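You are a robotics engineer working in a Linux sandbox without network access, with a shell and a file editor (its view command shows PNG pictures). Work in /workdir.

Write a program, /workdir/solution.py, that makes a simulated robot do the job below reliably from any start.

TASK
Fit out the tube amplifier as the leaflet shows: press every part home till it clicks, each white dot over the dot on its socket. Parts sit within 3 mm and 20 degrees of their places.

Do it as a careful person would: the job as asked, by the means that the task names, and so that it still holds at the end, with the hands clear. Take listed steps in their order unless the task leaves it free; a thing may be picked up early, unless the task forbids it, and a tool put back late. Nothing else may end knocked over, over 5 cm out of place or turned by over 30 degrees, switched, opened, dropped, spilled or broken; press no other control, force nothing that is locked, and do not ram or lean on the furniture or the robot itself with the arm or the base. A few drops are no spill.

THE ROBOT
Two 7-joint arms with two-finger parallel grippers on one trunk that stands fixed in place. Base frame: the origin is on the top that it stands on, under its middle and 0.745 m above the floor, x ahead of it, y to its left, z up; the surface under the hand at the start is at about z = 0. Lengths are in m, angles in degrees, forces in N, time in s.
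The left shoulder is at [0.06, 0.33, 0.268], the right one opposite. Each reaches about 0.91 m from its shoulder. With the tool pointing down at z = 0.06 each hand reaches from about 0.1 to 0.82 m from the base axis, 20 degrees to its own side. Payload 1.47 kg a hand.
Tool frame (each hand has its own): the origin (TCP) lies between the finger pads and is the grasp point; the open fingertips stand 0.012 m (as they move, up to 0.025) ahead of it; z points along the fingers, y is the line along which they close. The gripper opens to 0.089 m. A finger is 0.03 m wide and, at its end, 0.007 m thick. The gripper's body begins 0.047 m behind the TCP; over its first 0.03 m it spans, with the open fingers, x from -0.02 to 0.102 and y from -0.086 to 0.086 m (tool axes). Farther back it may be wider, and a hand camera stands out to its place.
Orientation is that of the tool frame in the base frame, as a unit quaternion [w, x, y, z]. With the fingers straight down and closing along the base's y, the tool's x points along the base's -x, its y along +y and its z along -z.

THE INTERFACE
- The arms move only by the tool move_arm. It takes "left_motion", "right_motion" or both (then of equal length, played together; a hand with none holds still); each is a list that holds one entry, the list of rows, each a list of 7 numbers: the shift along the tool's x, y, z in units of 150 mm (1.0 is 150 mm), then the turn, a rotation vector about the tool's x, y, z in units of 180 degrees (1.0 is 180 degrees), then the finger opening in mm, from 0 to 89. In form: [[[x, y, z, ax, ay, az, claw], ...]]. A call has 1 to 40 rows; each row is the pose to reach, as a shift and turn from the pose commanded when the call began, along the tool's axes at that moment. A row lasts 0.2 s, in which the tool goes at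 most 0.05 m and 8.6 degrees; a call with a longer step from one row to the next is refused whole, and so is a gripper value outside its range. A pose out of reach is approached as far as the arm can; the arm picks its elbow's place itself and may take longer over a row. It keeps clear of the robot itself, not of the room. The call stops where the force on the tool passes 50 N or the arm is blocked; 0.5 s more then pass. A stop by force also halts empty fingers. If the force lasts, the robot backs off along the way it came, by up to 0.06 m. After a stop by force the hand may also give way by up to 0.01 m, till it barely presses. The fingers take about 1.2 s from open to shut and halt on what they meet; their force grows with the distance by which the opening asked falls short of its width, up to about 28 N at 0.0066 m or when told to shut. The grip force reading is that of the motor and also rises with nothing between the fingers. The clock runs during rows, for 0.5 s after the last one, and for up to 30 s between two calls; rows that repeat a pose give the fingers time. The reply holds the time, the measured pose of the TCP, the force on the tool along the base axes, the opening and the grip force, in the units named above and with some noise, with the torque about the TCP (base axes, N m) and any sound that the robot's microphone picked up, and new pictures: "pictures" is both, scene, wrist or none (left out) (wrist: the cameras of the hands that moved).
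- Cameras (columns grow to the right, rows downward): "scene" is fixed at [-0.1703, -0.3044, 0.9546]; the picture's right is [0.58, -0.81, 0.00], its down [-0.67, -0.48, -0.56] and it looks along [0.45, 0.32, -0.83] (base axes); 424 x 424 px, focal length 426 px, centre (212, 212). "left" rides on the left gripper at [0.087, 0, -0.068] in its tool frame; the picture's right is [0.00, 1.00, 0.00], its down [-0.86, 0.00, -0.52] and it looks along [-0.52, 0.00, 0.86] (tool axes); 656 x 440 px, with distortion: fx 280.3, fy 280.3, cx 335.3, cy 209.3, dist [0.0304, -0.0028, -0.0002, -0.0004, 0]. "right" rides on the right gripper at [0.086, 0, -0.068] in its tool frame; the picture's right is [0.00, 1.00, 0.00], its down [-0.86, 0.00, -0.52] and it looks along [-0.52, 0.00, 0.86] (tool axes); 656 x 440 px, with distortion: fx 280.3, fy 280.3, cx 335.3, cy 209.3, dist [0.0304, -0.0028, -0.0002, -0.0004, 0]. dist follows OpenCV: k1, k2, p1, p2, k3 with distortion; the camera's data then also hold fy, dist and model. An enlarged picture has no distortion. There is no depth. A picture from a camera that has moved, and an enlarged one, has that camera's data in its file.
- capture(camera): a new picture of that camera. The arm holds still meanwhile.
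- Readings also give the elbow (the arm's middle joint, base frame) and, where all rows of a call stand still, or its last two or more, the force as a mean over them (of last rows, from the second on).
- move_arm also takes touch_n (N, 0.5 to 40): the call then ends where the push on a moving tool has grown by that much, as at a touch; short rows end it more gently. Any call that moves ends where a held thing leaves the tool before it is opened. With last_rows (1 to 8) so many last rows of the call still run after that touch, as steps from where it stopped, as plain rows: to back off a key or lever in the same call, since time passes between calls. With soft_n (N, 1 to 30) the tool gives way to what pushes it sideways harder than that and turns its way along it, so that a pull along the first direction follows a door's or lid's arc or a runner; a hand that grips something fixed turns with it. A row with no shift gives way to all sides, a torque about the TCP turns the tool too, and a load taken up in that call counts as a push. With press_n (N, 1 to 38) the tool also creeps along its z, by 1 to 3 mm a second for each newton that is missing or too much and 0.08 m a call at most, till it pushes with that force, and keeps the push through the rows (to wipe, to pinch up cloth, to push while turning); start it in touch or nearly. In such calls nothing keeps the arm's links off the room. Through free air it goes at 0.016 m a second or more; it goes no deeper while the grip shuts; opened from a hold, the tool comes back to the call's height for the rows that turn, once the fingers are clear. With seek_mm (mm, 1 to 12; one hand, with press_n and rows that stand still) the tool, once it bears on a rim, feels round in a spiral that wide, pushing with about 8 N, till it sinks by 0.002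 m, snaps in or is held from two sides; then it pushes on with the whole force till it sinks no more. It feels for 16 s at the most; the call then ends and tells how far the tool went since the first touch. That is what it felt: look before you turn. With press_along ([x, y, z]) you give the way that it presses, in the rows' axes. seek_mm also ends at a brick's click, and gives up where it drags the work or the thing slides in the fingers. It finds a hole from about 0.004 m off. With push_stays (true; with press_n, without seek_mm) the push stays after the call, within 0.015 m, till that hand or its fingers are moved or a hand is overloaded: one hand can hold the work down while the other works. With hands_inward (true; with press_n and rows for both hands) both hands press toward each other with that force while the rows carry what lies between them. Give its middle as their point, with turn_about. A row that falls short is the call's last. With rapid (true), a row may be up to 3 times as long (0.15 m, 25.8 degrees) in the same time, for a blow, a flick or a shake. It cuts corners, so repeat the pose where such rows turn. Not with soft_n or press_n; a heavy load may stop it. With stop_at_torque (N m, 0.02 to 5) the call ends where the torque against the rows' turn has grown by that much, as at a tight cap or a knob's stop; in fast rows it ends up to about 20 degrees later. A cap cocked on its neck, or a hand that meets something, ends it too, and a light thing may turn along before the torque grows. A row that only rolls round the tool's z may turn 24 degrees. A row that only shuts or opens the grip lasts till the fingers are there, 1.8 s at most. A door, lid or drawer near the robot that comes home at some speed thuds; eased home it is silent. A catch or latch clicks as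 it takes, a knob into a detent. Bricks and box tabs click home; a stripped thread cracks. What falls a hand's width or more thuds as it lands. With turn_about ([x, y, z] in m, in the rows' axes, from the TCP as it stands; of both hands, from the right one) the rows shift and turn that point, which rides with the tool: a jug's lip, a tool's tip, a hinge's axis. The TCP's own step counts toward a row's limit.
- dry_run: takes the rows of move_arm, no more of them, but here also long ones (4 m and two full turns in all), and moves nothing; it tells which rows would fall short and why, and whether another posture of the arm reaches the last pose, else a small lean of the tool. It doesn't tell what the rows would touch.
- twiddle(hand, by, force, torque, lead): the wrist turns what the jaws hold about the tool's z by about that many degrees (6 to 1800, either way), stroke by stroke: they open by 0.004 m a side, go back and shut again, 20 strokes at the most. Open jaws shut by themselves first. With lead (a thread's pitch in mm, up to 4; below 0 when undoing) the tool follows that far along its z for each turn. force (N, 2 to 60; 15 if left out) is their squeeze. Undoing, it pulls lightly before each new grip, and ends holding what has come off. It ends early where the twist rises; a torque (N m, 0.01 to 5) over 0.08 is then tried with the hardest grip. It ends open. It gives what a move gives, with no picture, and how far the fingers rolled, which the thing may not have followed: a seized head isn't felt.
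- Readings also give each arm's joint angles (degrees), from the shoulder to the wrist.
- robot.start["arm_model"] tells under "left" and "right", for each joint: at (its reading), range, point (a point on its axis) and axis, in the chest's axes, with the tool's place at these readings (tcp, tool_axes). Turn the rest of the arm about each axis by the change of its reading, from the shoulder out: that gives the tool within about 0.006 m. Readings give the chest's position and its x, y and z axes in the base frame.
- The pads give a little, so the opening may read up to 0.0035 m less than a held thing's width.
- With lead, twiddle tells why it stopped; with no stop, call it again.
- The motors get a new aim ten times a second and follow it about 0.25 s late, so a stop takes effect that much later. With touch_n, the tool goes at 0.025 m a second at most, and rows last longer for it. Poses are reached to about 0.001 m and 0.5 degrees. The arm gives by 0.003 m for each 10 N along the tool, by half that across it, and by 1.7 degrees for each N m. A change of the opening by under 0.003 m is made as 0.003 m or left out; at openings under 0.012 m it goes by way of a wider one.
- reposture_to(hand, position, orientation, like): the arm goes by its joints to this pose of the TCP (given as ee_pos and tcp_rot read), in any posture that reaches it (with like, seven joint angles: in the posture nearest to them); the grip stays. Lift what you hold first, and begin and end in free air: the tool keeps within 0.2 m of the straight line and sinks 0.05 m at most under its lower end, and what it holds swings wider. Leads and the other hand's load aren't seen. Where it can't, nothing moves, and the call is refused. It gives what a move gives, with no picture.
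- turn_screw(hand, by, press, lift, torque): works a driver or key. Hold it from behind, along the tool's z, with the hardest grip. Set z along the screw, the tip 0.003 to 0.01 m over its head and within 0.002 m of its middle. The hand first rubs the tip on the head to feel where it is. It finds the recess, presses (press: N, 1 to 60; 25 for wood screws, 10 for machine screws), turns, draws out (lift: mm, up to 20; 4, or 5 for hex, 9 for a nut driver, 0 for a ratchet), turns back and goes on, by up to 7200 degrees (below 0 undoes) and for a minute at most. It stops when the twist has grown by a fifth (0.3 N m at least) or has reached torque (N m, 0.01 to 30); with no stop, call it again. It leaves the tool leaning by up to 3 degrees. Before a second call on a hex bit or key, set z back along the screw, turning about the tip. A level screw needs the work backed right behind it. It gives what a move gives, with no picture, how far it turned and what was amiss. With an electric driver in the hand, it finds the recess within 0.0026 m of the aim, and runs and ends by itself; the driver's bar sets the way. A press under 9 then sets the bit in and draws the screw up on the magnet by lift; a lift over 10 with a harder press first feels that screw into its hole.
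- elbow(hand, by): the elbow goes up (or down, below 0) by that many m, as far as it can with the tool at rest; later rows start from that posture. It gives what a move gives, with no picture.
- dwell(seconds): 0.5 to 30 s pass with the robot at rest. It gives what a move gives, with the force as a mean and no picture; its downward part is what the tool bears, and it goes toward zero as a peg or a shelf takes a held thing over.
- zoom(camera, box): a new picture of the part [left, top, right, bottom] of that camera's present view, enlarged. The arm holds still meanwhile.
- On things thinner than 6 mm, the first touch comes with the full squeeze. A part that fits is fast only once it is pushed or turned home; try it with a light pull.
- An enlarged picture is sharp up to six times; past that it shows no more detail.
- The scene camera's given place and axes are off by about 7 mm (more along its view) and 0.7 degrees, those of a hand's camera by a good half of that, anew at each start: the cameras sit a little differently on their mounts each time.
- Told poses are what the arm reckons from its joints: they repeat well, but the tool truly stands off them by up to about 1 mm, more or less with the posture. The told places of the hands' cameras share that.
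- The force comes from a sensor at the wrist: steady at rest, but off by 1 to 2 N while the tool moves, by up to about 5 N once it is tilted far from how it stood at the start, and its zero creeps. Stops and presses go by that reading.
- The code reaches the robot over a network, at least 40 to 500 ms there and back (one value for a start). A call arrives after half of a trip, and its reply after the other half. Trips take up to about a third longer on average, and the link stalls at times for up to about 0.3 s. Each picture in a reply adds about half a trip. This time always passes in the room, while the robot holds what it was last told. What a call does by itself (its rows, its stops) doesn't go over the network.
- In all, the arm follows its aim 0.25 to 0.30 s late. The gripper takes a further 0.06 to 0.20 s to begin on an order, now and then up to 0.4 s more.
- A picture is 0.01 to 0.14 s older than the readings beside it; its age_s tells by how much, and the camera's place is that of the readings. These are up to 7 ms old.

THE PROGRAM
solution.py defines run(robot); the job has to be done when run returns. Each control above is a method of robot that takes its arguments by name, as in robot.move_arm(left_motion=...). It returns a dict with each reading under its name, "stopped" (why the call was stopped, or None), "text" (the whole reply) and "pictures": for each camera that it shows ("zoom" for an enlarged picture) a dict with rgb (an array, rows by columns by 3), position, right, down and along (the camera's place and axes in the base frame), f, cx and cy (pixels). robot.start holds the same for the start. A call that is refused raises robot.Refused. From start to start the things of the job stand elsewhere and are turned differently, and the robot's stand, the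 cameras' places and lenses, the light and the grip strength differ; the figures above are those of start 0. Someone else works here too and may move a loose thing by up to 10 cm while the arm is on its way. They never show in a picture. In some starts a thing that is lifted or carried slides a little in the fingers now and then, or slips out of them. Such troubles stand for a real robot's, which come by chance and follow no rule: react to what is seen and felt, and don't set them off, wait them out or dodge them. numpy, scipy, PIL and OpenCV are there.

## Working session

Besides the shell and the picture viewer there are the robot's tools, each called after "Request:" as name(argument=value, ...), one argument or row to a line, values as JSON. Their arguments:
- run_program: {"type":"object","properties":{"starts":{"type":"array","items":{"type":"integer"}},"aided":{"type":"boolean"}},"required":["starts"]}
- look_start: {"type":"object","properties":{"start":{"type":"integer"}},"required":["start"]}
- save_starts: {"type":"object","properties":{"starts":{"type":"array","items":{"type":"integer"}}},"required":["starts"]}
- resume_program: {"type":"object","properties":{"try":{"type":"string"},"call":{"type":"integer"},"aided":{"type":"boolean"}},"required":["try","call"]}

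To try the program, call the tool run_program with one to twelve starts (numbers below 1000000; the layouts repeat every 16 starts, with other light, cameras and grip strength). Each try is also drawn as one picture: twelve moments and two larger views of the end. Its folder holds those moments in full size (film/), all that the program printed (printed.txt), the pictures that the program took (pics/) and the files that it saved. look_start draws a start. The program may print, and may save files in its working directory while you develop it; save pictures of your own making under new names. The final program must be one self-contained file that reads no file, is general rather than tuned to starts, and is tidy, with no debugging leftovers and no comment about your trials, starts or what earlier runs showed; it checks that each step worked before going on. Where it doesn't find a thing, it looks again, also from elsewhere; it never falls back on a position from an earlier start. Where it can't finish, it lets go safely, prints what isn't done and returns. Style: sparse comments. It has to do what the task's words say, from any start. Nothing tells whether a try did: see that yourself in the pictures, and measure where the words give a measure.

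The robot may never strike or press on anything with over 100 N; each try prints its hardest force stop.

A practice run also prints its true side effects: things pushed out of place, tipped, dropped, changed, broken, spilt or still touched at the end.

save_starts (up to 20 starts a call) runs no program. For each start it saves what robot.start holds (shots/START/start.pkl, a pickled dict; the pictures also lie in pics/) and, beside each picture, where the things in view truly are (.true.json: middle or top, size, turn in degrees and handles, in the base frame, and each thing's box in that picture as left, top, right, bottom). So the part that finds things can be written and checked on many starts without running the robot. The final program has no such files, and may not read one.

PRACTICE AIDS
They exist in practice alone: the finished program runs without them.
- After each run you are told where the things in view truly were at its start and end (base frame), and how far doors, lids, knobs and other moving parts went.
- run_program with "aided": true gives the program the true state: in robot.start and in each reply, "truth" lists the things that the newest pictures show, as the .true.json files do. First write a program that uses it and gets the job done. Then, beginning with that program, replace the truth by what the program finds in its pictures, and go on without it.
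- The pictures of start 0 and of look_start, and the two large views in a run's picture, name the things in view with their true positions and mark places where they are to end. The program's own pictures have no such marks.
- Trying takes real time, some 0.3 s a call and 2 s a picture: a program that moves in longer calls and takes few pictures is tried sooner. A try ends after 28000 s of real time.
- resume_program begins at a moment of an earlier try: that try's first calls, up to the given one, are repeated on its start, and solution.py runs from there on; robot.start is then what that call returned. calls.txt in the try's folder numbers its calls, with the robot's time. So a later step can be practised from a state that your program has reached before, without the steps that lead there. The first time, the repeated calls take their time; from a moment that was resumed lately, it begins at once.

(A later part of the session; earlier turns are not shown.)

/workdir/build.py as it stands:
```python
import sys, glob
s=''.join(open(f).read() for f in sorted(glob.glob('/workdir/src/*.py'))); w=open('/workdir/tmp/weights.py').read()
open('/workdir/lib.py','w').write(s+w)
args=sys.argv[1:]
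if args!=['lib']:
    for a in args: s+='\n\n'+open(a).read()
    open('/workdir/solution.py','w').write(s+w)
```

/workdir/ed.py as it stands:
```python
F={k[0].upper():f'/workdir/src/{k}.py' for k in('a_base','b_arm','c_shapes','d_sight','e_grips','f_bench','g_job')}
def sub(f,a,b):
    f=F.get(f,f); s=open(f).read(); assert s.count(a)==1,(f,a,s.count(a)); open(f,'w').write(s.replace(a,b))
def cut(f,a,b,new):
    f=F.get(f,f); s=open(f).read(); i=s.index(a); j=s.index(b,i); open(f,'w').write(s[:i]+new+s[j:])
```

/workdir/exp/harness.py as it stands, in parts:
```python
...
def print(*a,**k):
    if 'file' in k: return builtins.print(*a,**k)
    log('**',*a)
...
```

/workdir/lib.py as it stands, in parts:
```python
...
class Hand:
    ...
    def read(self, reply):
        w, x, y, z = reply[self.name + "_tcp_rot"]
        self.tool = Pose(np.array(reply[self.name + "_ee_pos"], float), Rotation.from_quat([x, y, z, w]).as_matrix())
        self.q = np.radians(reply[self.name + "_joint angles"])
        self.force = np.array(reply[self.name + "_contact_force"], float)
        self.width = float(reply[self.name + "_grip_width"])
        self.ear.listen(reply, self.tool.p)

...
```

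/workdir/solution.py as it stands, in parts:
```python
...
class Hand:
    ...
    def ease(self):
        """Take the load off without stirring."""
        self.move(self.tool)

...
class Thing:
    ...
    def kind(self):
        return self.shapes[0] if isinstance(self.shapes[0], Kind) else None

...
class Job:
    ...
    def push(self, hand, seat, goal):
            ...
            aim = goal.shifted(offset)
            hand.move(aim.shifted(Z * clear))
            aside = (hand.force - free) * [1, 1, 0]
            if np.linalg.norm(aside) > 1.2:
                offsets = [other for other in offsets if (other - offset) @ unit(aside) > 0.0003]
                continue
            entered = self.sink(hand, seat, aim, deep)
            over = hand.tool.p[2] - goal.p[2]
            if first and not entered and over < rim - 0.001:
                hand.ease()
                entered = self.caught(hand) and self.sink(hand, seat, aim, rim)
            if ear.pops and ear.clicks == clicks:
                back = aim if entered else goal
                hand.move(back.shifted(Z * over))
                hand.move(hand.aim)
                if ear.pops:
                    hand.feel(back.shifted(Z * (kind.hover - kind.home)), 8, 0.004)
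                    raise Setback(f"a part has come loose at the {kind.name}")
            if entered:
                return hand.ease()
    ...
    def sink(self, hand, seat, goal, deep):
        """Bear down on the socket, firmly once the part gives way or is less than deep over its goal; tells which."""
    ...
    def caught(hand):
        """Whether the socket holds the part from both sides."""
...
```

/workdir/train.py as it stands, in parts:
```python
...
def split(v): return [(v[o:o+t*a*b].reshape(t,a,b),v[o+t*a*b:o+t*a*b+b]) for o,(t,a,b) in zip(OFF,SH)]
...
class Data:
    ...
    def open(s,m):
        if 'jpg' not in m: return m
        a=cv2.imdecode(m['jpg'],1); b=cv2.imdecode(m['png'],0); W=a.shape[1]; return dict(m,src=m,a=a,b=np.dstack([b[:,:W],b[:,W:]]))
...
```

Request:
run_program(
  starts=[192,193,196,200,204,205,206,207],
  aided=true,
)

```text
start 192: the program ran to its end; ended at 1054 s after 664 calls; force stops 0; side effects: ta small2 is still touched; picture: runs/041_start192/film.png
truly, at the start (base frame, m): tube amplifier chassis middle [0.297, 0.159, 0.059], turned 177.0 degrees; black power tube middle [0.42, 0.554, 0.06], turned -82.0 degrees; black power tube middle [0.37, 0.578, 0.024], turned 15.0 degrees; black power tube middle [0.42, 0.422, 0.06], turned -60.0 degrees; black power tube middle [0.263, 0.341, 0.026], turned -132.0 degrees; brown rectifier tube middle [0.266, 0.47, 0.029], turned 137.0 degrees; blue capacitor middle [0.276, 0.557, 0.026], turned 54.0 degrees; blue capacitor middle [0.36, 0.291, 0.016], turned -73.0 degrees; small radio tube middle [0.347, -0.285, 0.02], turned -171.0 degrees; tube shield middle [0.331, -0.05, 0.024], turned -7.0 degrees; small radio tube middle [0.367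, -0.119, 0.021], turned 121.0 degrees; tube shield middle [0.464, -0.132, 0.024], turned 8.0 degrees; small radio tube middle [0.285, -0.13, 0.021], turned 150.0 degrees; tube shield middle [0.572, -0.269, 0.014], turned 2.0 degrees; amplifier knob middle [0.22, -0.156, 0.019], turned -129.0 degrees; amplifier knob middle [0.271, -0.028, 0.019], turned -24.0 degrees
truly, at the end (base frame, m): tube amplifier chassis middle [0.297, 0.16, 0.059], turned 177.0 degrees; black power tube middle [0.241, 0.155, 0.094], turned -178.0 degrees; black power tube middle [0.353, 0.148, 0.094], turned 178.0 degrees; black power tube middle [0.404, 0.145, 0.094], turned 178.0 degrees; black power tube middle [0.189, 0.158, 0.094], turned 175.0 degrees; brown rectifier tube middle [0.297, 0.152, 0.099], turned 172.0 degrees; blue capacitor middle [0.409, 0.197, 0.082], turned 173.0 degrees; blue capacitor middle [0.19, 0.21, 0.082], turned -173.0 degrees; small radio tube middle [0.354, 0.196, 0.077], turned -158.0 degrees; tube shield middle [0.331, -0.05, 0.024], turned -7.0 degrees; small radio tube middle [0.246, 0.205, 0.21], turned 60.0 degrees; tube shield middle [0.464, -0.132, 0.024], turned 8.0 degrees; small radio tube middle [0.3, 0.199, 0.077], turned -127.0 degrees; tube shield middle [0.572, -0.269, 0.014], turned 2.0 degrees; amplifier knob middle [0.22, -0.156, 0.019], turned -129.0 degrees; amplifier knob middle [0.271, -0.028, 0.019], turned -24.0 degrees
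cpu 51 t 1053 MB 235 clicked xxxxxxxx.x.......

start 193: the program ran to its end; ended at 1052 s after 687 calls; force stops 0; side effects: ta small2 is still touched; picture: runs/041_start193/film.png
truly, at the start (base frame, m): tube amplifier chassis middle [0.282, 0.137, 0.059], turned -91.0 degrees; black power tube middle [0.577, 0.525, 0.016], turned -179.0 degrees; black power tube middle [0.42, 0.488, 0.06], turned -115.0 degrees; black power tube middle [0.417, 0.38, 0.037], turned 90.0 degrees; black power tube middle [0.501, 0.392, 0.017], turned -23.0 degrees; brown rectifier tube middle [0.295, 0.356, 0.029], turned 11.0 degrees; blue capacitor middle [0.335, 0.535, 0.048], turned -68.0 degrees; blue capacitor middle [0.289, 0.521, 0.026], turned 20.0 degrees; small radio tube middle [0.306, -0.19, 0.021], turned -176.0 degrees; tube shield middle [0.569, -0.201, 0.014], turned 179.0 degrees; small radio tube middle [0.459, -0.003, 0.011], turned -1.0 degrees; tube shield middle [0.347, -0.109, 0.024], turned -55.0 degrees; small radio tube middle [0.39, -0.118, 0.021], turned 180.0 degrees; tube shield middle [0.344, -0.26, 0.024], turned -56.0 degrees; amplifier knob middle [0.227, -0.135, 0.019], turned -179.0 degrees; amplifier knob middle [0.276, -0.126, 0.019], turned 169.0 degrees
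truly, at the end (base frame, m): tube amplifier chassis middle [0.282, 0.137, 0.059], turned -91.0 degrees; black power tube middle [0.288, 0.029, 0.094], turned -87.0 degrees; black power tube middle [0.291, 0.245, 0.094], turned -87.0 degrees; black power tube middle [0.29, 0.193, 0.094], turned -97.0 degrees; black power tube middle [0.289, 0.081, 0.094], turned -90.0 degrees; brown rectifier tube middle [0.29, 0.137, 0.099], turned -92.0 degrees; blue capacitor middle [0.236, 0.027, 0.082], turned -87.0 degrees; blue capacitor middle [0.239, 0.247, 0.082], turned -93.0 degrees; small radio tube middle [0.242, 0.137, 0.077], turned 90.0 degrees; tube shield middle [0.569, -0.201, 0.014], turned 179.0 degrees; small radio tube middle [0.321, -0.041, 0.256], turned -102.0 degrees; tube shield middle [0.35, -0.109, 0.024], turned -5.0 degrees; small radio tube middle [0.241, 0.082, 0.077], turned -114.0 degrees; tube shield middle [0.347, -0.26, 0.024], turned -7.0 degrees; amplifier knob middle [0.227, -0.135, 0.019], turned -179.0 degrees; amplifier knob middle [0.276, -0.126, 0.019], turned 169.0 degrees
cpu 43 t 1050 MB 219 clicked xxxxxxxxx........

start 196: the program ran to its end; ended at 1052 s after 670 calls; force stops 0; side effects: none; picture: runs/041_start196/film.png
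truly, at the start (base frame, m): tube amplifier chassis middle [0.21, 0.125, 0.059], turned -174.0 degrees; black power tube middle [0.411, 0.505, 0.026], turned -177.0 degrees; black power tube middle [0.365, 0.433, 0.06], turned -117.0 degrees; black power tube middle [0.502, 0.42, 0.016], turned -168.0 degrees; black power tube middle [0.36, 0.301, 0.06], turned -98.0 degrees; brown rectifier tube middle [0.231, 0.431, 0.029], turned -159.0 degrees; blue capacitor middle [0.306, 0.632, 0.017], turned -101.0 degrees; blue capacitor middle [0.224, 0.332, 0.027], turned 164.0 degrees; small radio tube middle [0.419, -0.138, 0.02], turned -180.0 degrees; tube shield middle [0.244, -0.179, 0.024], turned -162.0 degrees; small radio tube middle [0.292, 0.01, 0.01], turned 95.0 degrees; tube shield middle [0.321, -0.302, 0.024], turned -38.0 degrees; small radio tube middle [0.31, -0.204, 0.02], turned 167.0 degrees; tube shield middle [0.249, -0.333, 0.024], turned 22.0 degrees; amplifier knob middle [0.128, -0.11, 0.012], turned 109.0 degrees; amplifier knob middle [0.175, -0.205, 0.019], turned 177.0 degrees
truly, at the end (base frame, m): tube amplifier chassis middle [0.21, 0.125, 0.059], turned -174.0 degrees; black power tube middle [0.155, 0.111, 0.094], turned -170.0 degrees; black power tube middle [0.318, 0.129, 0.094], turned -178.0 degrees; black power tube middle [0.103, 0.105, 0.094], turned -171.0 degrees; black power tube middle [0.267, 0.123, 0.094], turned -179.0 degrees; brown rectifier tube middle [0.211, 0.117, 0.099], turned -176.0 degrees; blue capacitor middle [0.314, 0.18, 0.082], turned -175.0 degrees; blue capacitor middle [0.096, 0.157, 0.082], turned -176.0 degrees; small radio tube middle [0.26, 0.171, 0.077], turned -179.0 degrees; tube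 shield middle [0.244, -0.179, 0.024], turned -162.0 degrees; small radio tube middle [0.292, 0.01, 0.01], turned 95.0 degrees; tube shield middle [0.321, -0.302, 0.024], turned -38.0 degrees; small radio tube middle [0.333, -0.113, 0.021], turned 167.0 degrees; tube shield middle [0.249, -0.333, 0.024], turned 22.0 degrees; amplifier knob middle [0.128, -0.11, 0.012], turned 109.0 degrees; amplifier knob middle [0.175, -0.205, 0.019], turned 177.0 degrees
cpu 60 t 1051 MB 226 clicked xxxxxxx..x.......

start 200: the program ran to its end; ended at 1054 s after 544 calls; force stops 0; side effects: ta can1 is still touched; picture: runs/041_start200/film.png
truly, at the start (base frame, m): tube amplifier chassis middle [0.206, -0.033, 0.059], turned 180.0 degrees; black power tube middle [0.224, 0.184, 0.026], turned 52.0 degrees; black power tube middle [0.369, 0.317, 0.037], turned -96.0 degrees; black power tube middle [0.224, 0.09, 0.016], turned -92.0 degrees; black power tube middle [0.366, 0.157, 0.06], turned -98.0 degrees; brown rectifier tube middle [0.18, 0.268, 0.029], turned -89.0 degrees; blue capacitor middle [0.228, 0.375, 0.027], turned -109.0 degrees; blue capacitor middle [0.387, 0.065, 0.017], turned -99.0 degrees; small radio tube middle [0.34, -0.351, 0.021], turned -1.0 degrees; tube shield middle [0.416, -0.465, 0.024], turned 108.0 degrees; small radio tube middle [0.273, -0.159, 0.011], turned -56.0 degrees; tube shield middle [0.185, -0.173, 0.014], turned -32.0 degrees; small radio tube middle [0.253, -0.341, 0.02], turned -23.0 degrees; tube shield middle [0.249, -0.455, 0.024], turned -114.0 degrees; amplifier knob middle [0.178, -0.291, 0.019], turned -113.0 degrees; amplifier knob middle [0.18, -0.345, 0.019], turned -177.0 degrees
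truly, at the end (base frame, m): tube amplifier chassis middle [0.206, -0.033, 0.059], turned 180.0 degrees; black power tube middle [0.098, -0.041, 0.094], turned 178.0 degrees; black power tube middle [0.15, -0.041, 0.094], turned -180.0 degrees; black power tube middle [0.262, -0.042, 0.094], turned -179.0 degrees; black power tube middle [0.314, -0.042, 0.094], turned -179.0 degrees; brown rectifier tube middle [0.206, -0.041, 0.099], turned -179.0 degrees; blue capacitor middle [0.316, 0.01, 0.214], turned 180.0 degrees; blue capacitor middle [0.096, 0.011, 0.082], turned -177.0 degrees; small radio tube middle [0.34, -0.351, 0.021], turned -1.0 degrees; tube shield middle [0.416, -0.465, 0.024], turned 108.0 degrees; small radio tube middle [0.273, -0.159, 0.011], turned -56.0 degrees; tube shield middle [0.185, -0.173, 0.014], turned -32.0 degrees; small radio tube middle [0.253, -0.341, 0.02], turned -23.0 degrees; tube shield middle [0.249, -0.455, 0.024], turned -114.0 degrees; amplifier knob middle [0.178, -0.291, 0.019], turned -113.0 degrees; amplifier knob middle [0.18, -0.345, 0.019], turned -177.0 degrees
cpu 147 t 1053 MB 221 clicked xxxxxx...........

start 204: the program ran to its end; ended at 1051 s after 617 calls; force stops 0; side effects: ta small3 is still touched; picture: runs/041_start204/film.png
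truly, at the start (base frame, m): tube amplifier chassis middle [0.265, 0.1, 0.059], turned -90.0 degrees; black power tube middle [0.482, 0.474, 0.016], turned 132.0 degrees; black power tube middle [0.515, 0.412, 0.016], turned 177.0 degrees; black power tube middle [0.243, 0.273, 0.026], turned 10.0 degrees; black power tube middle [0.428, 0.237, 0.016], turned -22.0 degrees; brown rectifier tube middle [0.187, 0.39, 0.029], turned -86.0 degrees; blue capacitor middle [0.23, 0.452, 0.026], turned -169.0 degrees; blue capacitor middle [0.352, 0.358, 0.038], turned -98.0 degrees; small radio tube middle [0.397, -0.325, 0.02], turned 142.0 degrees; tube shield middle [0.242, -0.13, 0.024], turned 154.0 degrees; small radio tube middle [0.249, -0.074, 0.02], turned -134.0 degrees; tube shield middle [0.333, -0.071, 0.024], turned 20.0 degrees; small radio tube middle [0.237, -0.202, 0.021], turned -96.0 degrees; tube shield middle [0.314, -0.118, 0.024], turned 73.0 degrees; amplifier knob middle [0.12, -0.137, 0.009], turned -5.0 degrees; amplifier knob middle [0.193, -0.078, 0.019], turned 75.0 degrees
truly, at the end (base frame, m): tube amplifier chassis middle [0.265, 0.1, 0.059], turned -90.0 degrees; black power tube middle [0.273, -0.008, 0.094], turned -95.0 degrees; black power tube middle [0.273, 0.208, 0.094], turned -86.0 degrees; black power tube middle [0.273, 0.156, 0.094], turned -90.0 degrees; black power tube middle [0.273, 0.044, 0.094], turned -86.0 degrees; brown rectifier tube middle [0.273, 0.1, 0.099], turned -92.0 degrees; blue capacitor middle [0.222, 0.21, 0.082], turned -90.0 degrees; blue capacitor middle [0.222, -0.011, 0.082], turned -93.0 degrees; small radio tube middle [0.397, -0.325, 0.02], turned 142.0 degrees; tube shield middle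 [0.242, -0.13, 0.024], turned 154.0 degrees; small radio tube middle [0.249, -0.074, 0.02], turned -134.0 degrees; small radio tube middle [0.227, 0.157, 0.087], turned -72.0 degrees; tube shield middle [0.314, -0.118, 0.024], turned 73.0 degrees; amplifier knob middle [0.12, -0.137, 0.009], turned -5.0 degrees; amplifier knob middle [0.193, -0.078, 0.019], turned 75.0 degrees; amplifier knob middle [0.23, -0.253, 0.019], turned -135.0 degrees
cpu 61 t 1050 MB 236 clicked xxxxxxx..........

start 205: the program ran to its end; ended at 1052 s after 706 calls; force stops 0; side effects: ta small3 is still touched; picture: runs/041_start205/film.png
truly, at the start (base frame, m): tube amplifier chassis middle [0.332, 0.12, 0.059], turned 175.0 degrees; black power tube middle [0.42, 0.504, 0.06], turned -82.0 degrees; black power tube middle [0.578, 0.433, 0.016], turned 146.0 degrees; black power tube middle [0.388, 0.257, 0.022], turned 16.0 degrees; black power tube middle [0.42, 0.306, 0.06], turned -96.0 degrees; brown rectifier tube middle [0.338, 0.375, 0.04], turned 115.0 degrees; blue capacitor middle [0.33, 0.535, 0.027], turned -102.0 degrees; blue capacitor middle [0.286, 0.288, 0.026], turned 40.0 degrees; small radio tube middle [0.378, -0.159, 0.02], turned -145.0 degrees; tube shield middle [0.333, -0.329, 0.024], turned 87.0 degrees; small radio tube middle [0.367, -0.067, 0.017], turned 58.0 degrees; tube shield middle [0.452, -0.287, 0.024], turned -177.0 degrees; small radio tube middle [0.38, -0.311, 0.02], turned 175.0 degrees; tube shield middle [0.319, -0.19, 0.024], turned -140.0 degrees; amplifier knob middle [0.211, -0.11, 0.019], turned 37.0 degrees; amplifier knob middle [0.216, -0.169, 0.019], turned -22.0 degrees
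truly, at the end (base frame, m): tube amplifier chassis middle [0.332, 0.12, 0.059], turned 175.0 degrees; black power tube middle [0.438, 0.102, 0.094], turned 174.0 degrees; black power tube middle [0.387, 0.107, 0.094], turned 174.0 degrees; black power tube middle [0.275, 0.117, 0.094], turned 176.0 degrees; black power tube middle [0.223, 0.122, 0.094], turned 175.0 degrees; brown rectifier tube middle [0.331, 0.112, 0.099], turned 172.0 degrees; blue capacitor middle [0.445, 0.154, 0.082], turned 172.0 degrees; blue capacitor middle [0.226, 0.174, 0.082], turned 172.0 degrees; small radio tube middle [0.39, 0.155, 0.077], turned -168.0 degrees; tube shield middle [0.331, -0.325, 0.024], turned 88.0 degrees; small radio tube middle [0.28, 0.165, 0.077], turned 169.0 degrees; tube shield middle [0.452, -0.287, 0.024], turned -177.0 degrees; small radio tube middle [0.335, 0.159, 0.091], turned 96.0 degrees; tube shield middle [0.319, -0.19, 0.024], turned -140.0 degrees; amplifier knob middle [0.211, -0.11, 0.019], turned 37.0 degrees; amplifier knob middle [0.216, -0.169, 0.019], turned -22.0 degrees
cpu 63 t 1052 MB 223 clicked xxxxxxx.xx.......

start 206: the program ran to its end; ended at 1058 s after 699 calls; force stops 1, the hardest at 50 N; side effects: ta small3 is still touched; picture: runs/041_start206/film.png
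truly, at the start (base frame, m): tube amplifier chassis middle [0.321, 0.044, 0.059], turned 2.0 degrees; black power tube middle [0.578, 0.445, 0.016], turned -1.0 degrees; black power tube middle [0.382, 0.389, 0.026], turned 30.0 degrees; black power tube middle [0.548, 0.285, 0.016], turned 164.0 degrees; black power tube middle [0.268, 0.466, 0.025], turned -167.0 degrees; brown rectifier tube middle [0.287, 0.264, 0.029], turned 10.0 degrees; blue capacitor middle [0.331, 0.483, 0.026], turned -84.0 degrees; blue capacitor middle [0.343, 0.167, 0.016], turned 92.0 degrees; small radio tube middle [0.335, -0.083, 0.011], turned 79.0 degrees; tube shield middle [0.313, -0.166, 0.024], turned -2.0 degrees; small radio tube middle [0.373, -0.285, 0.021], turned -5.0 degrees; tube shield middle [0.426, -0.128, 0.024], turned -110.0 degrees; small radio tube middle [0.366, -0.219, 0.021], turned 174.0 degrees; tube shield middle [0.473, -0.283, 0.024], turned -45.0 degrees; amplifier knob middle [0.221, -0.185, 0.019], turned -161.0 degrees; amplifier knob middle [0.156, -0.2, 0.009], turned -85.0 degrees
truly, at the end (base frame, m): tube amplifier chassis middle [0.321, 0.044, 0.059], turned 2.0 degrees; black power tube middle [0.429, 0.057, 0.094], turned 5.0 degrees; black power tube middle [0.213, 0.048, 0.094], turned 10.0 degrees; black power tube middle [0.377, 0.055, 0.094], turned 0.0 degrees; black power tube middle [0.265, 0.05, 0.094], turned 1.0 degrees; brown rectifier tube middle [0.321, 0.052, 0.099], turned 8.0 degrees; blue capacitor middle [0.432, 0.005, 0.082], turned 1.0 degrees; blue capacitor middle [0.213, -0.004, 0.082], turned 0.0 degrees; small radio tube middle [0.335, -0.083, 0.011], turned 79.0 degrees; tube shield middle [0.313,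 -0.166, 0.024], turned -2.0 degrees; small radio tube middle [0.378, 0.007, 0.077], turned -174.0 degrees; tube shield middle [0.426, -0.128, 0.024], turned -110.0 degrees; small radio tube middle [0.323, 0.007, 0.209], turned 49.0 degrees; tube shield middle [0.473, -0.283, 0.024], turned -45.0 degrees; amplifier knob middle [0.221, -0.185, 0.019], turned -161.0 degrees; amplifier knob middle [0.156, -0.2, 0.009], turned -85.0 degrees
cpu 42 t 1053 MB 217 clicked xxxxxxx.x........

start 207: the program ran to its end; ended at 1058 s after 772 calls; force stops 0; side effects: none; picture: runs/041_start207/film.png
truly, at the start (base frame, m): tube amplifier chassis middle [0.254, -0.048, 0.059], turned -156.0 degrees; black power tube middle [0.564, 0.234, 0.016], turned -10.0 degrees; black power tube middle [0.379, 0.238, 0.025], turned -3.0 degrees; black power tube middle [0.567, 0.36, 0.016], turned -136.0 degrees; black power tube middle [0.281, 0.274, 0.025], turned -22.0 degrees; brown rectifier tube middle [0.389, 0.518, 0.019], turned 89.0 degrees; blue capacitor middle [0.274, 0.366, 0.026], turned 168.0 degrees; blue capacitor middle [0.276, 0.209, 0.026], turned -78.0 degrees; small radio tube middle [0.336, -0.32, 0.021], turned -95.0 degrees; tube shield middle [0.307, -0.262, 0.024], turned -62.0 degrees; small radio tube middle [0.468, -0.408, 0.02], turned -179.0 degrees; tube shield middle [0.541, -0.293, 0.014], turned -171.0 degrees; small radio tube middle [0.378, -0.193, 0.011], turned -82.0 degrees; tube shield middle [0.363, -0.448, 0.024], turned -176.0 degrees; amplifier knob middle [0.255, -0.325, 0.019], turned 66.0 degrees; amplifier knob middle [0.183, -0.284, 0.013], turned 116.0 degrees
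truly, at the end (base frame, m): tube amplifier chassis middle [0.254, -0.048, 0.059], turned -156.0 degrees; black power tube middle [0.356, -0.011, 0.094], turned -158.0 degrees; black power tube middle [0.308, -0.032, 0.094], turned -156.0 degrees; black power tube middle [0.159, -0.1, 0.094], turned -155.0 degrees; black power tube middle [0.206, -0.079, 0.094], turned -157.0 degrees; brown rectifier tube middle [0.257, -0.055, 0.099], turned -153.0 degrees; blue capacitor middle [0.136, -0.054, 0.082], turned -153.0 degrees; blue capacitor middle [0.336, 0.038, 0.082], turned -155.0 degrees; small radio tube middle [0.287, 0.011, 0.077], turned -131.0 degrees; tube shield middle [0.307, -0.262, 0.024], turned -62.0 degrees; small radio tube middle [0.187, -0.034, 0.077], turned 179.0 degrees; tube shield middle [0.541, -0.293, 0.014], turned -171.0 degrees; small radio tube middle [0.378, -0.193, 0.011], turned -82.0 degrees; tube shield middle [0.363, -0.448, 0.024], turned -176.0 degrees; amplifier knob middle [0.255, -0.325, 0.019], turned 66.0 degrees; amplifier knob middle [0.183, -0.284, 0.013], turned 116.0 degrees
cpu 54 t 1056 MB 219 clicked xxxxxxx.xx.......
```

```bash
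cd /workdir; cp tmp/final040.py solution.py; grep -H "\*\*\|STOPPED\|caught\|recheck\|pop" runs/041_start*/log.txt | sed 's/runs.041_start//; s/.log.txt//' | cut -c1-190
```

```text
192:[327 521s]     recheck [(np.float64(0.97), 541, np.float64(1.7))]
192:[424 662s]     recheck [(np.float64(0.95), 626, np.float64(1.7)), (np.float64(0.98), 500, np.float64(1.0))]
192:[466 734s] ** Setback: the right hand stopped short
192:[611 963s]     caught True
192:[643 1016s] ** Setback: the small tube sits askew in the fingers
192:    try: r=f(self,*a,**k)
192:    try: r=f(self,*a,**k)
192:    try: r=f(self,*a,**k)
192:    return self.arrive(self.robot.move_arm(**{self.name + "_motion": [rows]}, **options), goal)
193:[82 127s]     recheck [(np.float64(0.99), 938, np.float64(2.3))]
193:[139 213s]     recheck [(np.float64(0.96), 425, np.float64(2.2))]
193:[207 317s]     recheck [(np.float64(0.98), 801, np.float64(1.9))]
193:[225 337s]     caught True
193:[298 446s]     caught True
193:[372 560s]     caught True
193:[422 637s]     recheck [(np.float64(0.89), 757, np.float64(2.8))]
193:[492 744s]     recheck [(np.float64(0.97), 635, np.float64(2.8))]
193:[561 849s]     recheck [(np.float64(0.93), 629, np.float64(2.2))]
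193:[587 881s]     recheck [(np.float64(0.96), 454, np.float64(1.7))]
193:[643 985s]     recheck [(np.float64(0.96), 545, np.float64(2.0))]
193:[669 1018s]     recheck [(np.float64(0.96), 54, np.float64(0.7)), (np.float64(0.96), 369, np.float64(2.5))]
193:    try: r=f(self,*a,**k)
193:    return self.arrive(self.robot.move_arm(**{self.name + "_motion": [rows]}, **options), goal)
196:[231 348s]    STOPPED stopped in row 6 (left hand): the held thing left the tool; the commanded pose is now the measured one
196:[232 349s] ** Setback: the power tube slipped out of the fingers
196:[650 1007s]     recheck [(np.float64(0.98), 429, np.float64(2.0))]
196:[658 1023s] ** Setback: the fingers did not close on the small tube as they should
196:[666 1042s]     recheck [(np.float64(0.98), 430, np.float64(1.8))]
196:[666 1042s] ** Setback: the small tube is not where it was
196:    try: r=f(self,*a,**k)
196:    try: r=f(self,*a,**k)
196:    try: r=f(self,*a,**k)
196:    return self.arrive(self.robot.move_arm(**{self.name + "_motion": [rows]}, **options), goal)
200:[217 367s]     caught True
200:[354 712s] ** Setback: the fingers met something beside the power tube
200:[421 835s]     caught True
200:    try: r=f(self,*a,**k)
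204:[289 485s]     recheck [(np.float64(0.95), 267, np.float64(2.2)), (np.float64(0.97), 373, np.float64(1.4))]
204:[328 554s]     recheck [(np.float64(0.98), 523, np.float64(2.0))]
204:[345 576s]     caught True
204:[364 606s]     recheck [(np.float64(0.96), 425, np.float64(1.7)), (np.float64(0.99), 436, np.float64(1.6))]
204:[403 682s]     recheck [(np.float64(0.99), 705, np.float64(2.1))]
204:    try: r=f(self,*a,**k)
204:    try: r=f(self,*a,**k)
204:    return self.arrive(self.robot.move_arm(**{self.name + "_motion": [rows]}, **options), goal)
205:[283 399s]     caught True
205:[364 513s]     recheck [(np.float64(0.96), 408, np.float64(2.0))]
205:[439 618s]     recheck [(np.float64(0.97), 655, np.float64(1.3)), (np.float64(0.94), 725, np.float64(2.0))]
205:[571 814s]     recheck [(np.float64(0.95), 381, np.float64(1.9))]
205:    try: r=f(self,*a,**k)
205:    try: r=f(self,*a,**k)
205:    return self.arrive(self.robot.move_arm(**{self.name + "_motion": [rows]}, **options), goal)
206:[45 69s]     recheck [(np.float64(0.97), 576, np.float64(2.8))]
206:[155 246s]     recheck [(np.float64(0.98), 860, np.float64(2.0))]
206:[185 285s]     recheck [(np.float64(0.93), 389, np.float64(3.2))]
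206:[459 688s]     caught True
206:[480 711s]    STOPPED stopped in row 1 (right hand): the force on the tool passed its limit at 50 N (the readings are from after the stop); the commanded pose is now the measured one
206:[490 727s]     recheck [(np.float64(0.92), 317, np.float64(2.4)), (np.float64(0.95), 489, np.float64(0.7))]
206:[582 876s]     caught True
206:    try: r=f(self,*a,**k)
206:    try: r=f(self,*a,**k)
207:[52 75s]    STOPPED stopped in row 6 (left hand): the held thing left the tool; the commanded pose is now the measured one
207:[53 76s] ** Setback: the rectifier tube slipped out of the fingers
207:[54 77s]    STOPPED stopped in row 3 (left hand): the held thing left the tool; the commanded pose is now the measured one
207:[360 494s] ** Setback: the power tube does not go into its socket
207:[398 546s] ** Setback: the power tube does not go into its socket
207:[449 612s]     recheck [(np.float64(0.96), 614, np.float64(1.6))]
207:[515 699s]     recheck [(np.float64(0.97), 559, np.float64(2.0))]
207:[770 1050s]     recheck [(np.float64(0.84), 146, np.float64(0.8)), (np.float64(0.98), 380, np.float64(2.5))]
207:    try: r=f(self,*a,**k)
207:    try: r=f(self,*a,**k)
207:    try: r=f(self,*a,**k)
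207:    return self.arrive(self.robot.move_arm(**{self.name + "_motion": [rows]}, **options), goal)
```

```bash
cd /workdir; awk -F'[][ ]' '$2>=325 && $2<=440' runs/041_start207/log.txt | sed 's/  */ /g' | cut -c1-230; echo; awk -F'[][ ]' '$2>=440 && $2<=486' runs/041_start206/log.txt | sed 's/  */ /g'| cut -c1-330; echo; awk -F'[][ ]' '$2>=195 && $2<=235' runs/041_start193/log.txt | sed 's/  */ /g'| cut -c1-230
```

```text
[336 465s] refind [ 0.1 -0.1 -1.8 0.2 -0.2 -1.8] 0.79 380
[336 465s] dot -103 97
[336 465s] held foot [ 0.3 -0.1 83. ] tilt [ 0.2 -0.1] 0.79
[336 465s] held true-est [ 0.9 2. -1.9] tilt 45 45 yaw -126.0 -111
[336 465s] insert right
[345 481s] seat right (-0.056, 0.008) try 1 tool x 127 chassis -155 lean 0.2
[345 481s] hover true-est [ 0.7 0.4 -6.2] tilt 1 0 yaw -157.0 -156
[354 490s] bear 59.9:-0 57.6:-0 56.0:-0/2 53.8:-0 53.7:4/3 53.6:4 53.6:8
[360 494s] pushed power tube FAIL clicks 0 F [-1.6 -3.5 -0.3] off base [-0. 0.7] tool [0.6 0.4] z 9.2
[360 494s] home true-est [ 0.1 -0.3 2.5] tilt 1 0 yaw -157.0 -155
[360 494s] ** Setback: the power tube does not go into its socket
[376 518s] refind [-0. 0.3 3.9 -1. -0.3 3.9] 0.53 258
[376 518s] dot -3 143
[376 518s] held foot [ 0.3 0.2 87. ] tilt [-0.4 -0.4] 0.53
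[376 518s] held true-est [ 0.8 5.2 -4.8] tilt 44 46 yaw -155.0 -136
[376 518s] insert right
[385 534s] seat right (0.056, 0.008) try 1 tool x 130 chassis -155 lean 0.6
[385 534s] hover true-est [ 0.5 0.6 -7.5] tilt 1 0 yaw -155.0 -156
[392 541s] bear 60.8:2 57.3:0 55.9:0 54.7:0 54.6:5/3
[398 546s] pushed power tube FAIL clicks 0 F [ 2.6 -1.4 -0.6] off base [-1.5 -0.2] tool [ 0.7 -1.3] z 11.4
[398 546s] home true-est [-1. 0.2 4.5] tilt 1 0 yaw -155.0 -155
[398 546s] ** Setback: the power tube does not go into its socket
[414 568s] refind [-0.2 -0.4 5.6 1.3 0.8 5.6] 0.63 332
[414 568s] dot 0 125
[414 568s] held foot [ 0. -0.2 92.5] tilt [0.5 0.3] 0.63
[414 568s] held true-est [ 0. 1.2 -0.8] tilt 45 45 yaw -156.0 -139
[414 568s] insert right
[423 584s] seat right (-0.056, 0.008) try 2 tool x 130 chassis -155 lean 0.6
[423 584s] hover true-est [ 0.4 -0.4 -1.3] tilt 1 0 yaw -156.0 -156
[439 598s] heard: snap
[439 598s] bear 59.5:-0 57.2:-0 55.7:-0 53.5:0 52.1:0 50.0:0 48.9:2 48.8:6 48.8:8 48.7:10 48.7:14 48.6:17 48.6:20 47.6:22
[440 598s] pushed power tube None clicks 1 F [ 0.3 -0.9 -0.1] off base [-0.7 0. ] tool [ 0.5 -0.5] z 1.6
[440 598s] home true-est [-0.7 -0.3 0.5] tilt 0 0 yaw -156.0 -155

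[454 682s] bear 59.7:-0 58.2:0 56.9:2 56.6:3 55.8:5 55.1:8 54.5:10 53.4:10 52.9:14 52.6:17 52.2:19~1.3 51.9:20~1.6 51.6:24/2~2.0 50.7:26~2.0 50.4:28~2.1 47.0:26~2.6 46.5:28/2~2.4 44.1:27~2.9 42.0:27~2.4 39.7:26~2.3
[455 683s] pushed capacitor None clicks 0 F [-0.2 0.2 0.7] off base [-2.1 -0.6] tool [1.1 2.2] z -6.3
[455 683s] home true-est [-0.8 -0.4 3.5] tilt 3 0 yaw 1.0 2
[459 688s] caught True
[461 690s] thumb ('capacitor', (0.11, -0.044))
[480 711s] heard: snap
[480 711s] STOPPED stopped in row 1 (right hand): the force on the tool passed its limit at 50 N (the readings are from after the stop); the commanded pose is now the measured one
[480 711s] bear 50.8:-0 50.3:2~1.0 50.3:4 50.3:7 50.1:9/2 50.0:12~1.1 49.8:15~1.1 49.8:17/3~1.2 49.7:21~1.4 49.6:22~1.4 49.7:25~1.9 49.6:28~1.9 49.4:30~1.8 46.7:1~1.5
[482 713s] home true-est [0.2 0.6 0.5] tilt 2 0 yaw 1.0 2
[482 713s] fetch capacitor 

[201 303s] refind [-1.1 -0.1 -0.4 0. 0.1 -0.4] 0.79 399
[201 303s] dot -79 106
[201 303s] held foot [-1.1 -0.1 84.3] tilt [0.8 0.1] 0.79
[201 303s] held true-est [ 0.3 1.7 -1.3] tilt 44 44 yaw -105.0 -101
[201 303s] insert right
[207 317s] recheck [(np.float64(0.98), 801, np.float64(1.9))]
[210 320s] seat right (0.108, 0.008) try 1 tool x 168 chassis -91 lean 0.8
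[210 320s] hover true-est [ 1. -0.4 -3.2] tilt 0 0 yaw -88.0 -91
[220 331s] bear 59.3:-0 57.9:-0 55.7:-0 53.6:-1 52.0:-0 50.2:1 50.1:4 50.2:6
[225 337s] caught True
[229 341s] heard: snap
[229 341s] bear 50.1:4 50.0:6 49.9:9 49.2:10
[230 342s] pushed power tube None clicks 1 F [0.4 0.4 1. ] off base [ 0.7 -0.4] tool [-0.7 -0.2] z 3.2
[230 342s] home true-est [ 1.6 -0.7 0.5] tilt 0 0 yaw -87.0 -91
[232 345s] fetch power tube 
```

```bash
cd /workdir; cat > tmp/hov.py <<'E'
import re,glob,sys,collections,numpy as np
np.set_printoptions(precision=1,suppress=True,linewidth=200)
S=collections.defaultdict(list)
for d in sorted(glob.glob('/workdir/runs/'+sys.argv[1])):
    L=open(d+'/log.txt').read().split('\n'); held=None
    for i,l in enumerate(L):
        v=lambda l:np.array(re.search(r'true-est \[(.*?)\]',l)[1].split(),float)
        if 'held true-est' in l: held=v(l)
        if 'hover true-est' in l:
            j=next((j for j in range(i,len(L)) if 'pushed' in L[j]),None)
            if j: S[L[j].split('pushed ')[1].split()[0]].append(np.r_[v(l),np.sign(held[2])*np.hypot(held[1],held[2]) if held is not None else 0])
for k,v in S.items(): v=np.array(v); print(k,len(v),'mean',v.mean(0),'sd',v.std(0),'\n   z',np.sort(v[:,2]))
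E
python3 tmp/hov.py '041*'; echo; python3 tmp/hov.py '03[78]*'
```

```text
rectifier 8 mean [-0.5  0.1 -0.5 -0.6] sd [1.2 0.6 1.5 1.7] 
   z [-2.2 -2.1 -1.7 -0.8 -0.3 -0.1  0.9  2.3]
power 34 mean [ 0.1 -0.  -1.8 -1.8] sd [0.7 0.5 1.7 1.5] 
   z [-7.5 -6.2 -3.7 -3.6 -3.3 -3.2 -3.1 -2.9 -2.5 -2.3 -2.3 -2.1 -2.1 -2.1 -1.9 -1.9 -1.9 -1.7 -1.6 -1.6 -1.5 -1.4 -1.3 -0.8 -0.8 -0.5 -0.4 -0.3 -0.1  0.2  0.3  0.3  0.6  0.7]
capacitor 15 mean [ 0.1  0.1 -1.4 -0.6] sd [0.5 0.5 1.5 1.4] 
   z [-4.4 -3.9 -2.8 -2.5 -1.8 -1.5 -1.4 -1.3 -1.2 -0.8 -0.4 -0.3 -0.3  0.   1.7]
small 10 mean [-0.2 -0.   0.4  0.7] sd [0.6 0.7 1.  0.9] 
   z [-0.7 -0.6 -0.4 -0.2 -0.1  0.6  0.9  1.   1.4  2.5]

rectifier 24 mean [-0.  -0.1 -0.9 -1.1] sd [0.5 0.3 1.2 1.3] 
   z [-3.3 -2.8 -2.5 -2.3 -2.3 -1.8 -1.4 -1.4 -1.4 -1.3 -1.3 -1.  -0.9 -0.9 -0.6 -0.5 -0.1  0.3  0.3  0.3  0.4  0.4  0.5  1.2]
power 97 mean [-0.   0.  -0.9 -0.9] sd [0.5 0.5 1.6 1.3] 
   z [-6.1 -5.4 -4.6 -4.3 -4.  -4.  -3.4 -2.9 -2.9 -2.8 -2.7 -2.5 -2.5 -2.4 -2.4 -2.4 -2.2 -2.1 -2.1 -2.1 -2.  -2.  -2.  -2.  -1.9 -1.9 -1.9 -1.8 -1.8 -1.6 -1.6 -1.5 -1.4 -1.4 -1.4 -1.4 -1.3 -1.2 -1.2
 -1.2 -1.1 -1.1 -1.1 -1.  -1.  -0.9 -0.9 -0.9 -0.9 -0.9 -0.9 -0.8 -0.7 -0.7 -0.7 -0.6 -0.5 -0.5 -0.5 -0.4 -0.4 -0.4 -0.4 -0.3 -0.3 -0.3 -0.3 -0.3 -0.2 -0.2 -0.2 -0.1  0.   0.  -0.   0.2  0.2  0.2
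  0.3  0.5  0.5  0.8  0.8  0.8  0.9  0.9  1.1  1.3  1.3  1.4  1.6  1.7  1.7  1.8  1.8  2.   2.1]
capacitor 49 mean [ 0.1  0.  -0.4 -0.3] sd [0.5 0.5 1.3 1.1] 
   z [-4.1 -2.7 -2.2 -2.  -2.  -2.  -2.  -1.7 -1.5 -1.3 -1.3 -1.3 -1.2 -1.2 -1.2 -1.  -1.  -0.9 -0.8 -0.7 -0.7 -0.7 -0.5 -0.5 -0.4 -0.3 -0.3 -0.1  0.   0.   0.   0.1  0.2  0.2  0.2  0.3  0.4  0.4  0.5
  0.6  0.6  0.8  0.8  0.9  0.9  1.2  1.9  2.1  2.9]
small 72 mean [-0.2  0.1 -0.2  0. ] sd [0.6 0.6 1.4 1.5] 
   z [-4.8 -3.6 -3.  -2.7 -2.  -2.  -2.  -1.6 -1.5 -1.4 -1.4 -1.3 -1.3 -1.2 -1.2 -1.1 -1.1 -1.  -1.  -1.  -0.8 -0.7 -0.7 -0.7 -0.7 -0.6 -0.6 -0.5 -0.5 -0.4 -0.4 -0.4 -0.4 -0.3 -0.3 -0.3 -0.2 -0.2 -0.2
  0.3  0.3  0.3  0.3  0.4  0.4  0.5  0.6  0.6  0.7  0.7  0.7  0.7  0.7  0.7  0.7  0.7  0.7  0.9  0.9  0.9  1.   1.   1.3  1.4  1.4  1.6  1.7  1.8  1.9  2.4  2.5  2.6]
shield 77 mean [-0.   0.2  1.   0.6] sd [0.5 0.7 1.6 1.6] 
   z [-2.6 -1.7 -1.5 -1.5 -1.3 -1.  -0.9 -0.9 -0.9 -0.9 -0.9 -0.7 -0.7 -0.6 -0.6 -0.6 -0.5 -0.5 -0.3 -0.2 -0.1 -0.   0.   0.1  0.2  0.2  0.3  0.3  0.3  0.4  0.5  0.7  0.7  0.7  0.8  0.9  0.9  1.   1.1
  1.1  1.2  1.2  1.3  1.3  1.3  1.3  1.3  1.3  1.4  1.6  1.6  1.7  1.7  1.8  1.9  1.9  1.9  1.9  2.   2.   2.   2.1  2.1  2.2  2.2  2.3  2.3  2.3  2.4  2.5  2.8  3.   3.2  3.9  4.5  5.1  6. ]
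knob 70 mean [ 2.2 -0.6 -8.5  0.7] sd [24.7 23.3 15.8  1.4] 
   z [-76.  -32.  -31.9 -31.8 -31.6 -31.6 -31.5 -31.5 -31.4 -31.3 -31.3 -31.3 -31.3 -31.3 -31.1 -31.1 -31.  -30.8  -1.1  -0.5  -0.4  -0.4  -0.4  -0.4  -0.3  -0.3  -0.3  -0.3  -0.2  -0.2  -0.2  -0.2  -0.2
  -0.1  -0.1  -0.1  -0.   -0.   -0.   -0.   -0.   -0.   -0.    0.1   0.1   0.1   0.2   0.3   0.3   0.3   0.3   0.3   0.4   0.4   0.4   0.4   0.4   0.4   0.5   0.5   0.5   0.6   0.6   0.7   0.7   0.7
   0.8   0.9   1.4   4.9]
pilot 1 mean [ 0.1 -1.1  1.2  1.5] sd [0. 0. 0. 0.] 
   z [1.2]
```

```bash
cd /workdir; grep -h -o "passed its limit at [0-9]* N" runs/03[0-9]_*/log.txt runs/041*/log.txt | sort | uniq -c; grep -l "passed its limit" runs/03[4-9]_*/log.txt; echo; grep -h -A1 "heard: snap" runs/03[478]_*/log.txt runs/041*/log.txt | grep bear | awk '{m=0; for(i=4;i<=NF;i++){split($i,a,":"); v=a[2]+0; if(v>m)m=v}; print int(m/4)*4}' | sort -n | uniq -c; echo; awk -F'[][ ]' '$2>=290 && $2<=390' runs/041_start200/log.txt | sed 's/  */ /g'| cut -c1-200; awk -F'[][ ]' '$2>=640' runs/041_start196/log.txt | sed 's/  */ /g'| cut -c1-200 | head -20
```

```text
      4 passed its limit at 50 N
      1 passed its limit at 51 N
runs/034_start137/log.txt

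      7 4
     38 8
    162 12
    172 16
    131 20
     86 24
     49 28
     23 32

[294 496s] heard: snap
[294 496s] bear 59.7:0 58.4:0 55.7:-0 54.1:-0 51.8:-0 49.8:-0 48.4:-0 47.6:2 47.6:5 47.5:9 47.3:12 47.2:16 47.2:17 46.0:20/4~1.4
[295 497s] pushed power tube None clicks 1 F [-0.7 -0.2 1. ] off base [-1.5 -0.2] tool [ 0.5 -1.4] z -0.0
[295 497s] home true-est [-0.5 -0.4 0.5] tilt 0 0 yaw -180.0 180
[297 500s] fetch power tube 
[304 516s] take right [226. 90. 16.] 
[304 516s] coax right [226. 90. 16.] 
[311 561s] fetch power tube 
[319 578s] take right [227. 88. 17.] 
[319 578s] coax right [227. 88. 17.] 
[326 615s] fetch power tube 
[334 630s] take right [226. 92. 15.] 
[334 630s] coax right [226. 92. 15.] 
[341 676s] fetch power tube 
[349 696s] take right [226. 99. 15.] 
[354 712s] ** Setback: the fingers met something beside the power tube
[355 714s] fetch power tube 
[363 738s] take left [228. 97. 16.] 
[370 754s] grip left waist cost 4.8 lean 29 w 28.4 open 34 F [-0.2 0. 0.7]
[370 754s] before true-est [-1.6 0.4 -0.7] tilt 91 93 yaw -90.0 89
[371 755s] width 30.4 force [-0.1 0. 0.7]
[372 757s] pass_over left
[378 766s] refind [-0.9 0.8 0.6 -0.8 -1.4 1. ] 0.63 91
[380 772s] grip right crown cost 0.0 lean 45 w 28.4 open 44 F [-0.1 0.5 -0.3]
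[380 772s] before true-est [ 0. 0.6 -1.6] tilt 44 45 yaw -167.0 -147
[381 773s] width 28.8 force [ 2.4 0.2 -0.1]
[640 990s] pushed small tube None clicks 1 F [ 2.6 -0.9 -0.8] off base [ 1.5 -0.6] tool [ 1. -1.3] z -0.1
[640 990s] home true-est [0.7 0.4 0. ] tilt 0 0 yaw -179.0 -174
[642 993s] fetch small tube 
[650 1007s] recheck [(np.float64(0.98), 429, np.float64(2.0))]
[650 1007s] take left [ 309. -204. 21.] 
[656 1020s] grip left waist cost 0.3 lean 4 w 20.8 open 37 F [ 1.8 -0.4 -1.3]
[656 1020s] before true-est [23.3 90.4 -0.7] tilt 90 94 yaw 167.0 168
[658 1023s] width 36.7 force [ 1.8 -0.5 -1.3]
[658 1023s] ** Setback: the fingers did not close on the small tube as they should
[659 1025s] fetch small tube 
[666 1042s] recheck [(np.float64(0.98), 430, np.float64(1.8))]
[666 1042s] ** Setback: the small tube is not where it was
[666 1042s] fetch small tube 
[669 1051s] ~~~~~~~~~~^^^^^^^^^^^^^^^^^^^^^^^^^^^^^^^^^^^^^^^^^^^^^^^^^^^^^
```

```bash
cd /workdir; export OMP_NUM_THREADS=1; python3 - <<'E'
from ed import *
sub('G',"""            if first and not entered and over < rim - 0.001:
                hand.ease()
                entered = self.caught(hand) and self.sink(hand, seat, aim, rim)
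""","""            if first and not entered and over < rim + (0.003 if kind.dot else -0.001):
                hand.ease()
                entered = self.caught(hand) and self.sink(hand, seat, aim, max(rim, over + 0.001))
""")
E
diff -r tmp/src_040 src; python3 build.py lib; timeout 500 python3 fake.py 2 8 2>&1 | tail -6 | cut -c1-200; python3 build.py; python3 -m py_compile solution.py && echo ok; cp solution.py tmp/final042.py
```

```text
diff -r tmp/src_040/g_job.py src/g_job.py
198c198
<             self.recheck(bench.fixtures[:3], views)
---
>             self.recheck([thing for thing in bench.fixtures[:3] if thing.distance(part.middle) < 0.1], views)
498c498
<             if first and not entered and over < rim - 0.001:
---
>             if first and not entered and over < rim + (0.003 if kind.dot else -0.001):
500c500
<                 entered = self.caught(hand) and self.sink(hand, seat, aim, rim)
---
>                 entered = self.caught(hand) and self.sink(hand, seat, aim, max(rim, over + 0.001))
2  17 cpu 48 [] 
8  17 cpu 98 [] 
ok
```

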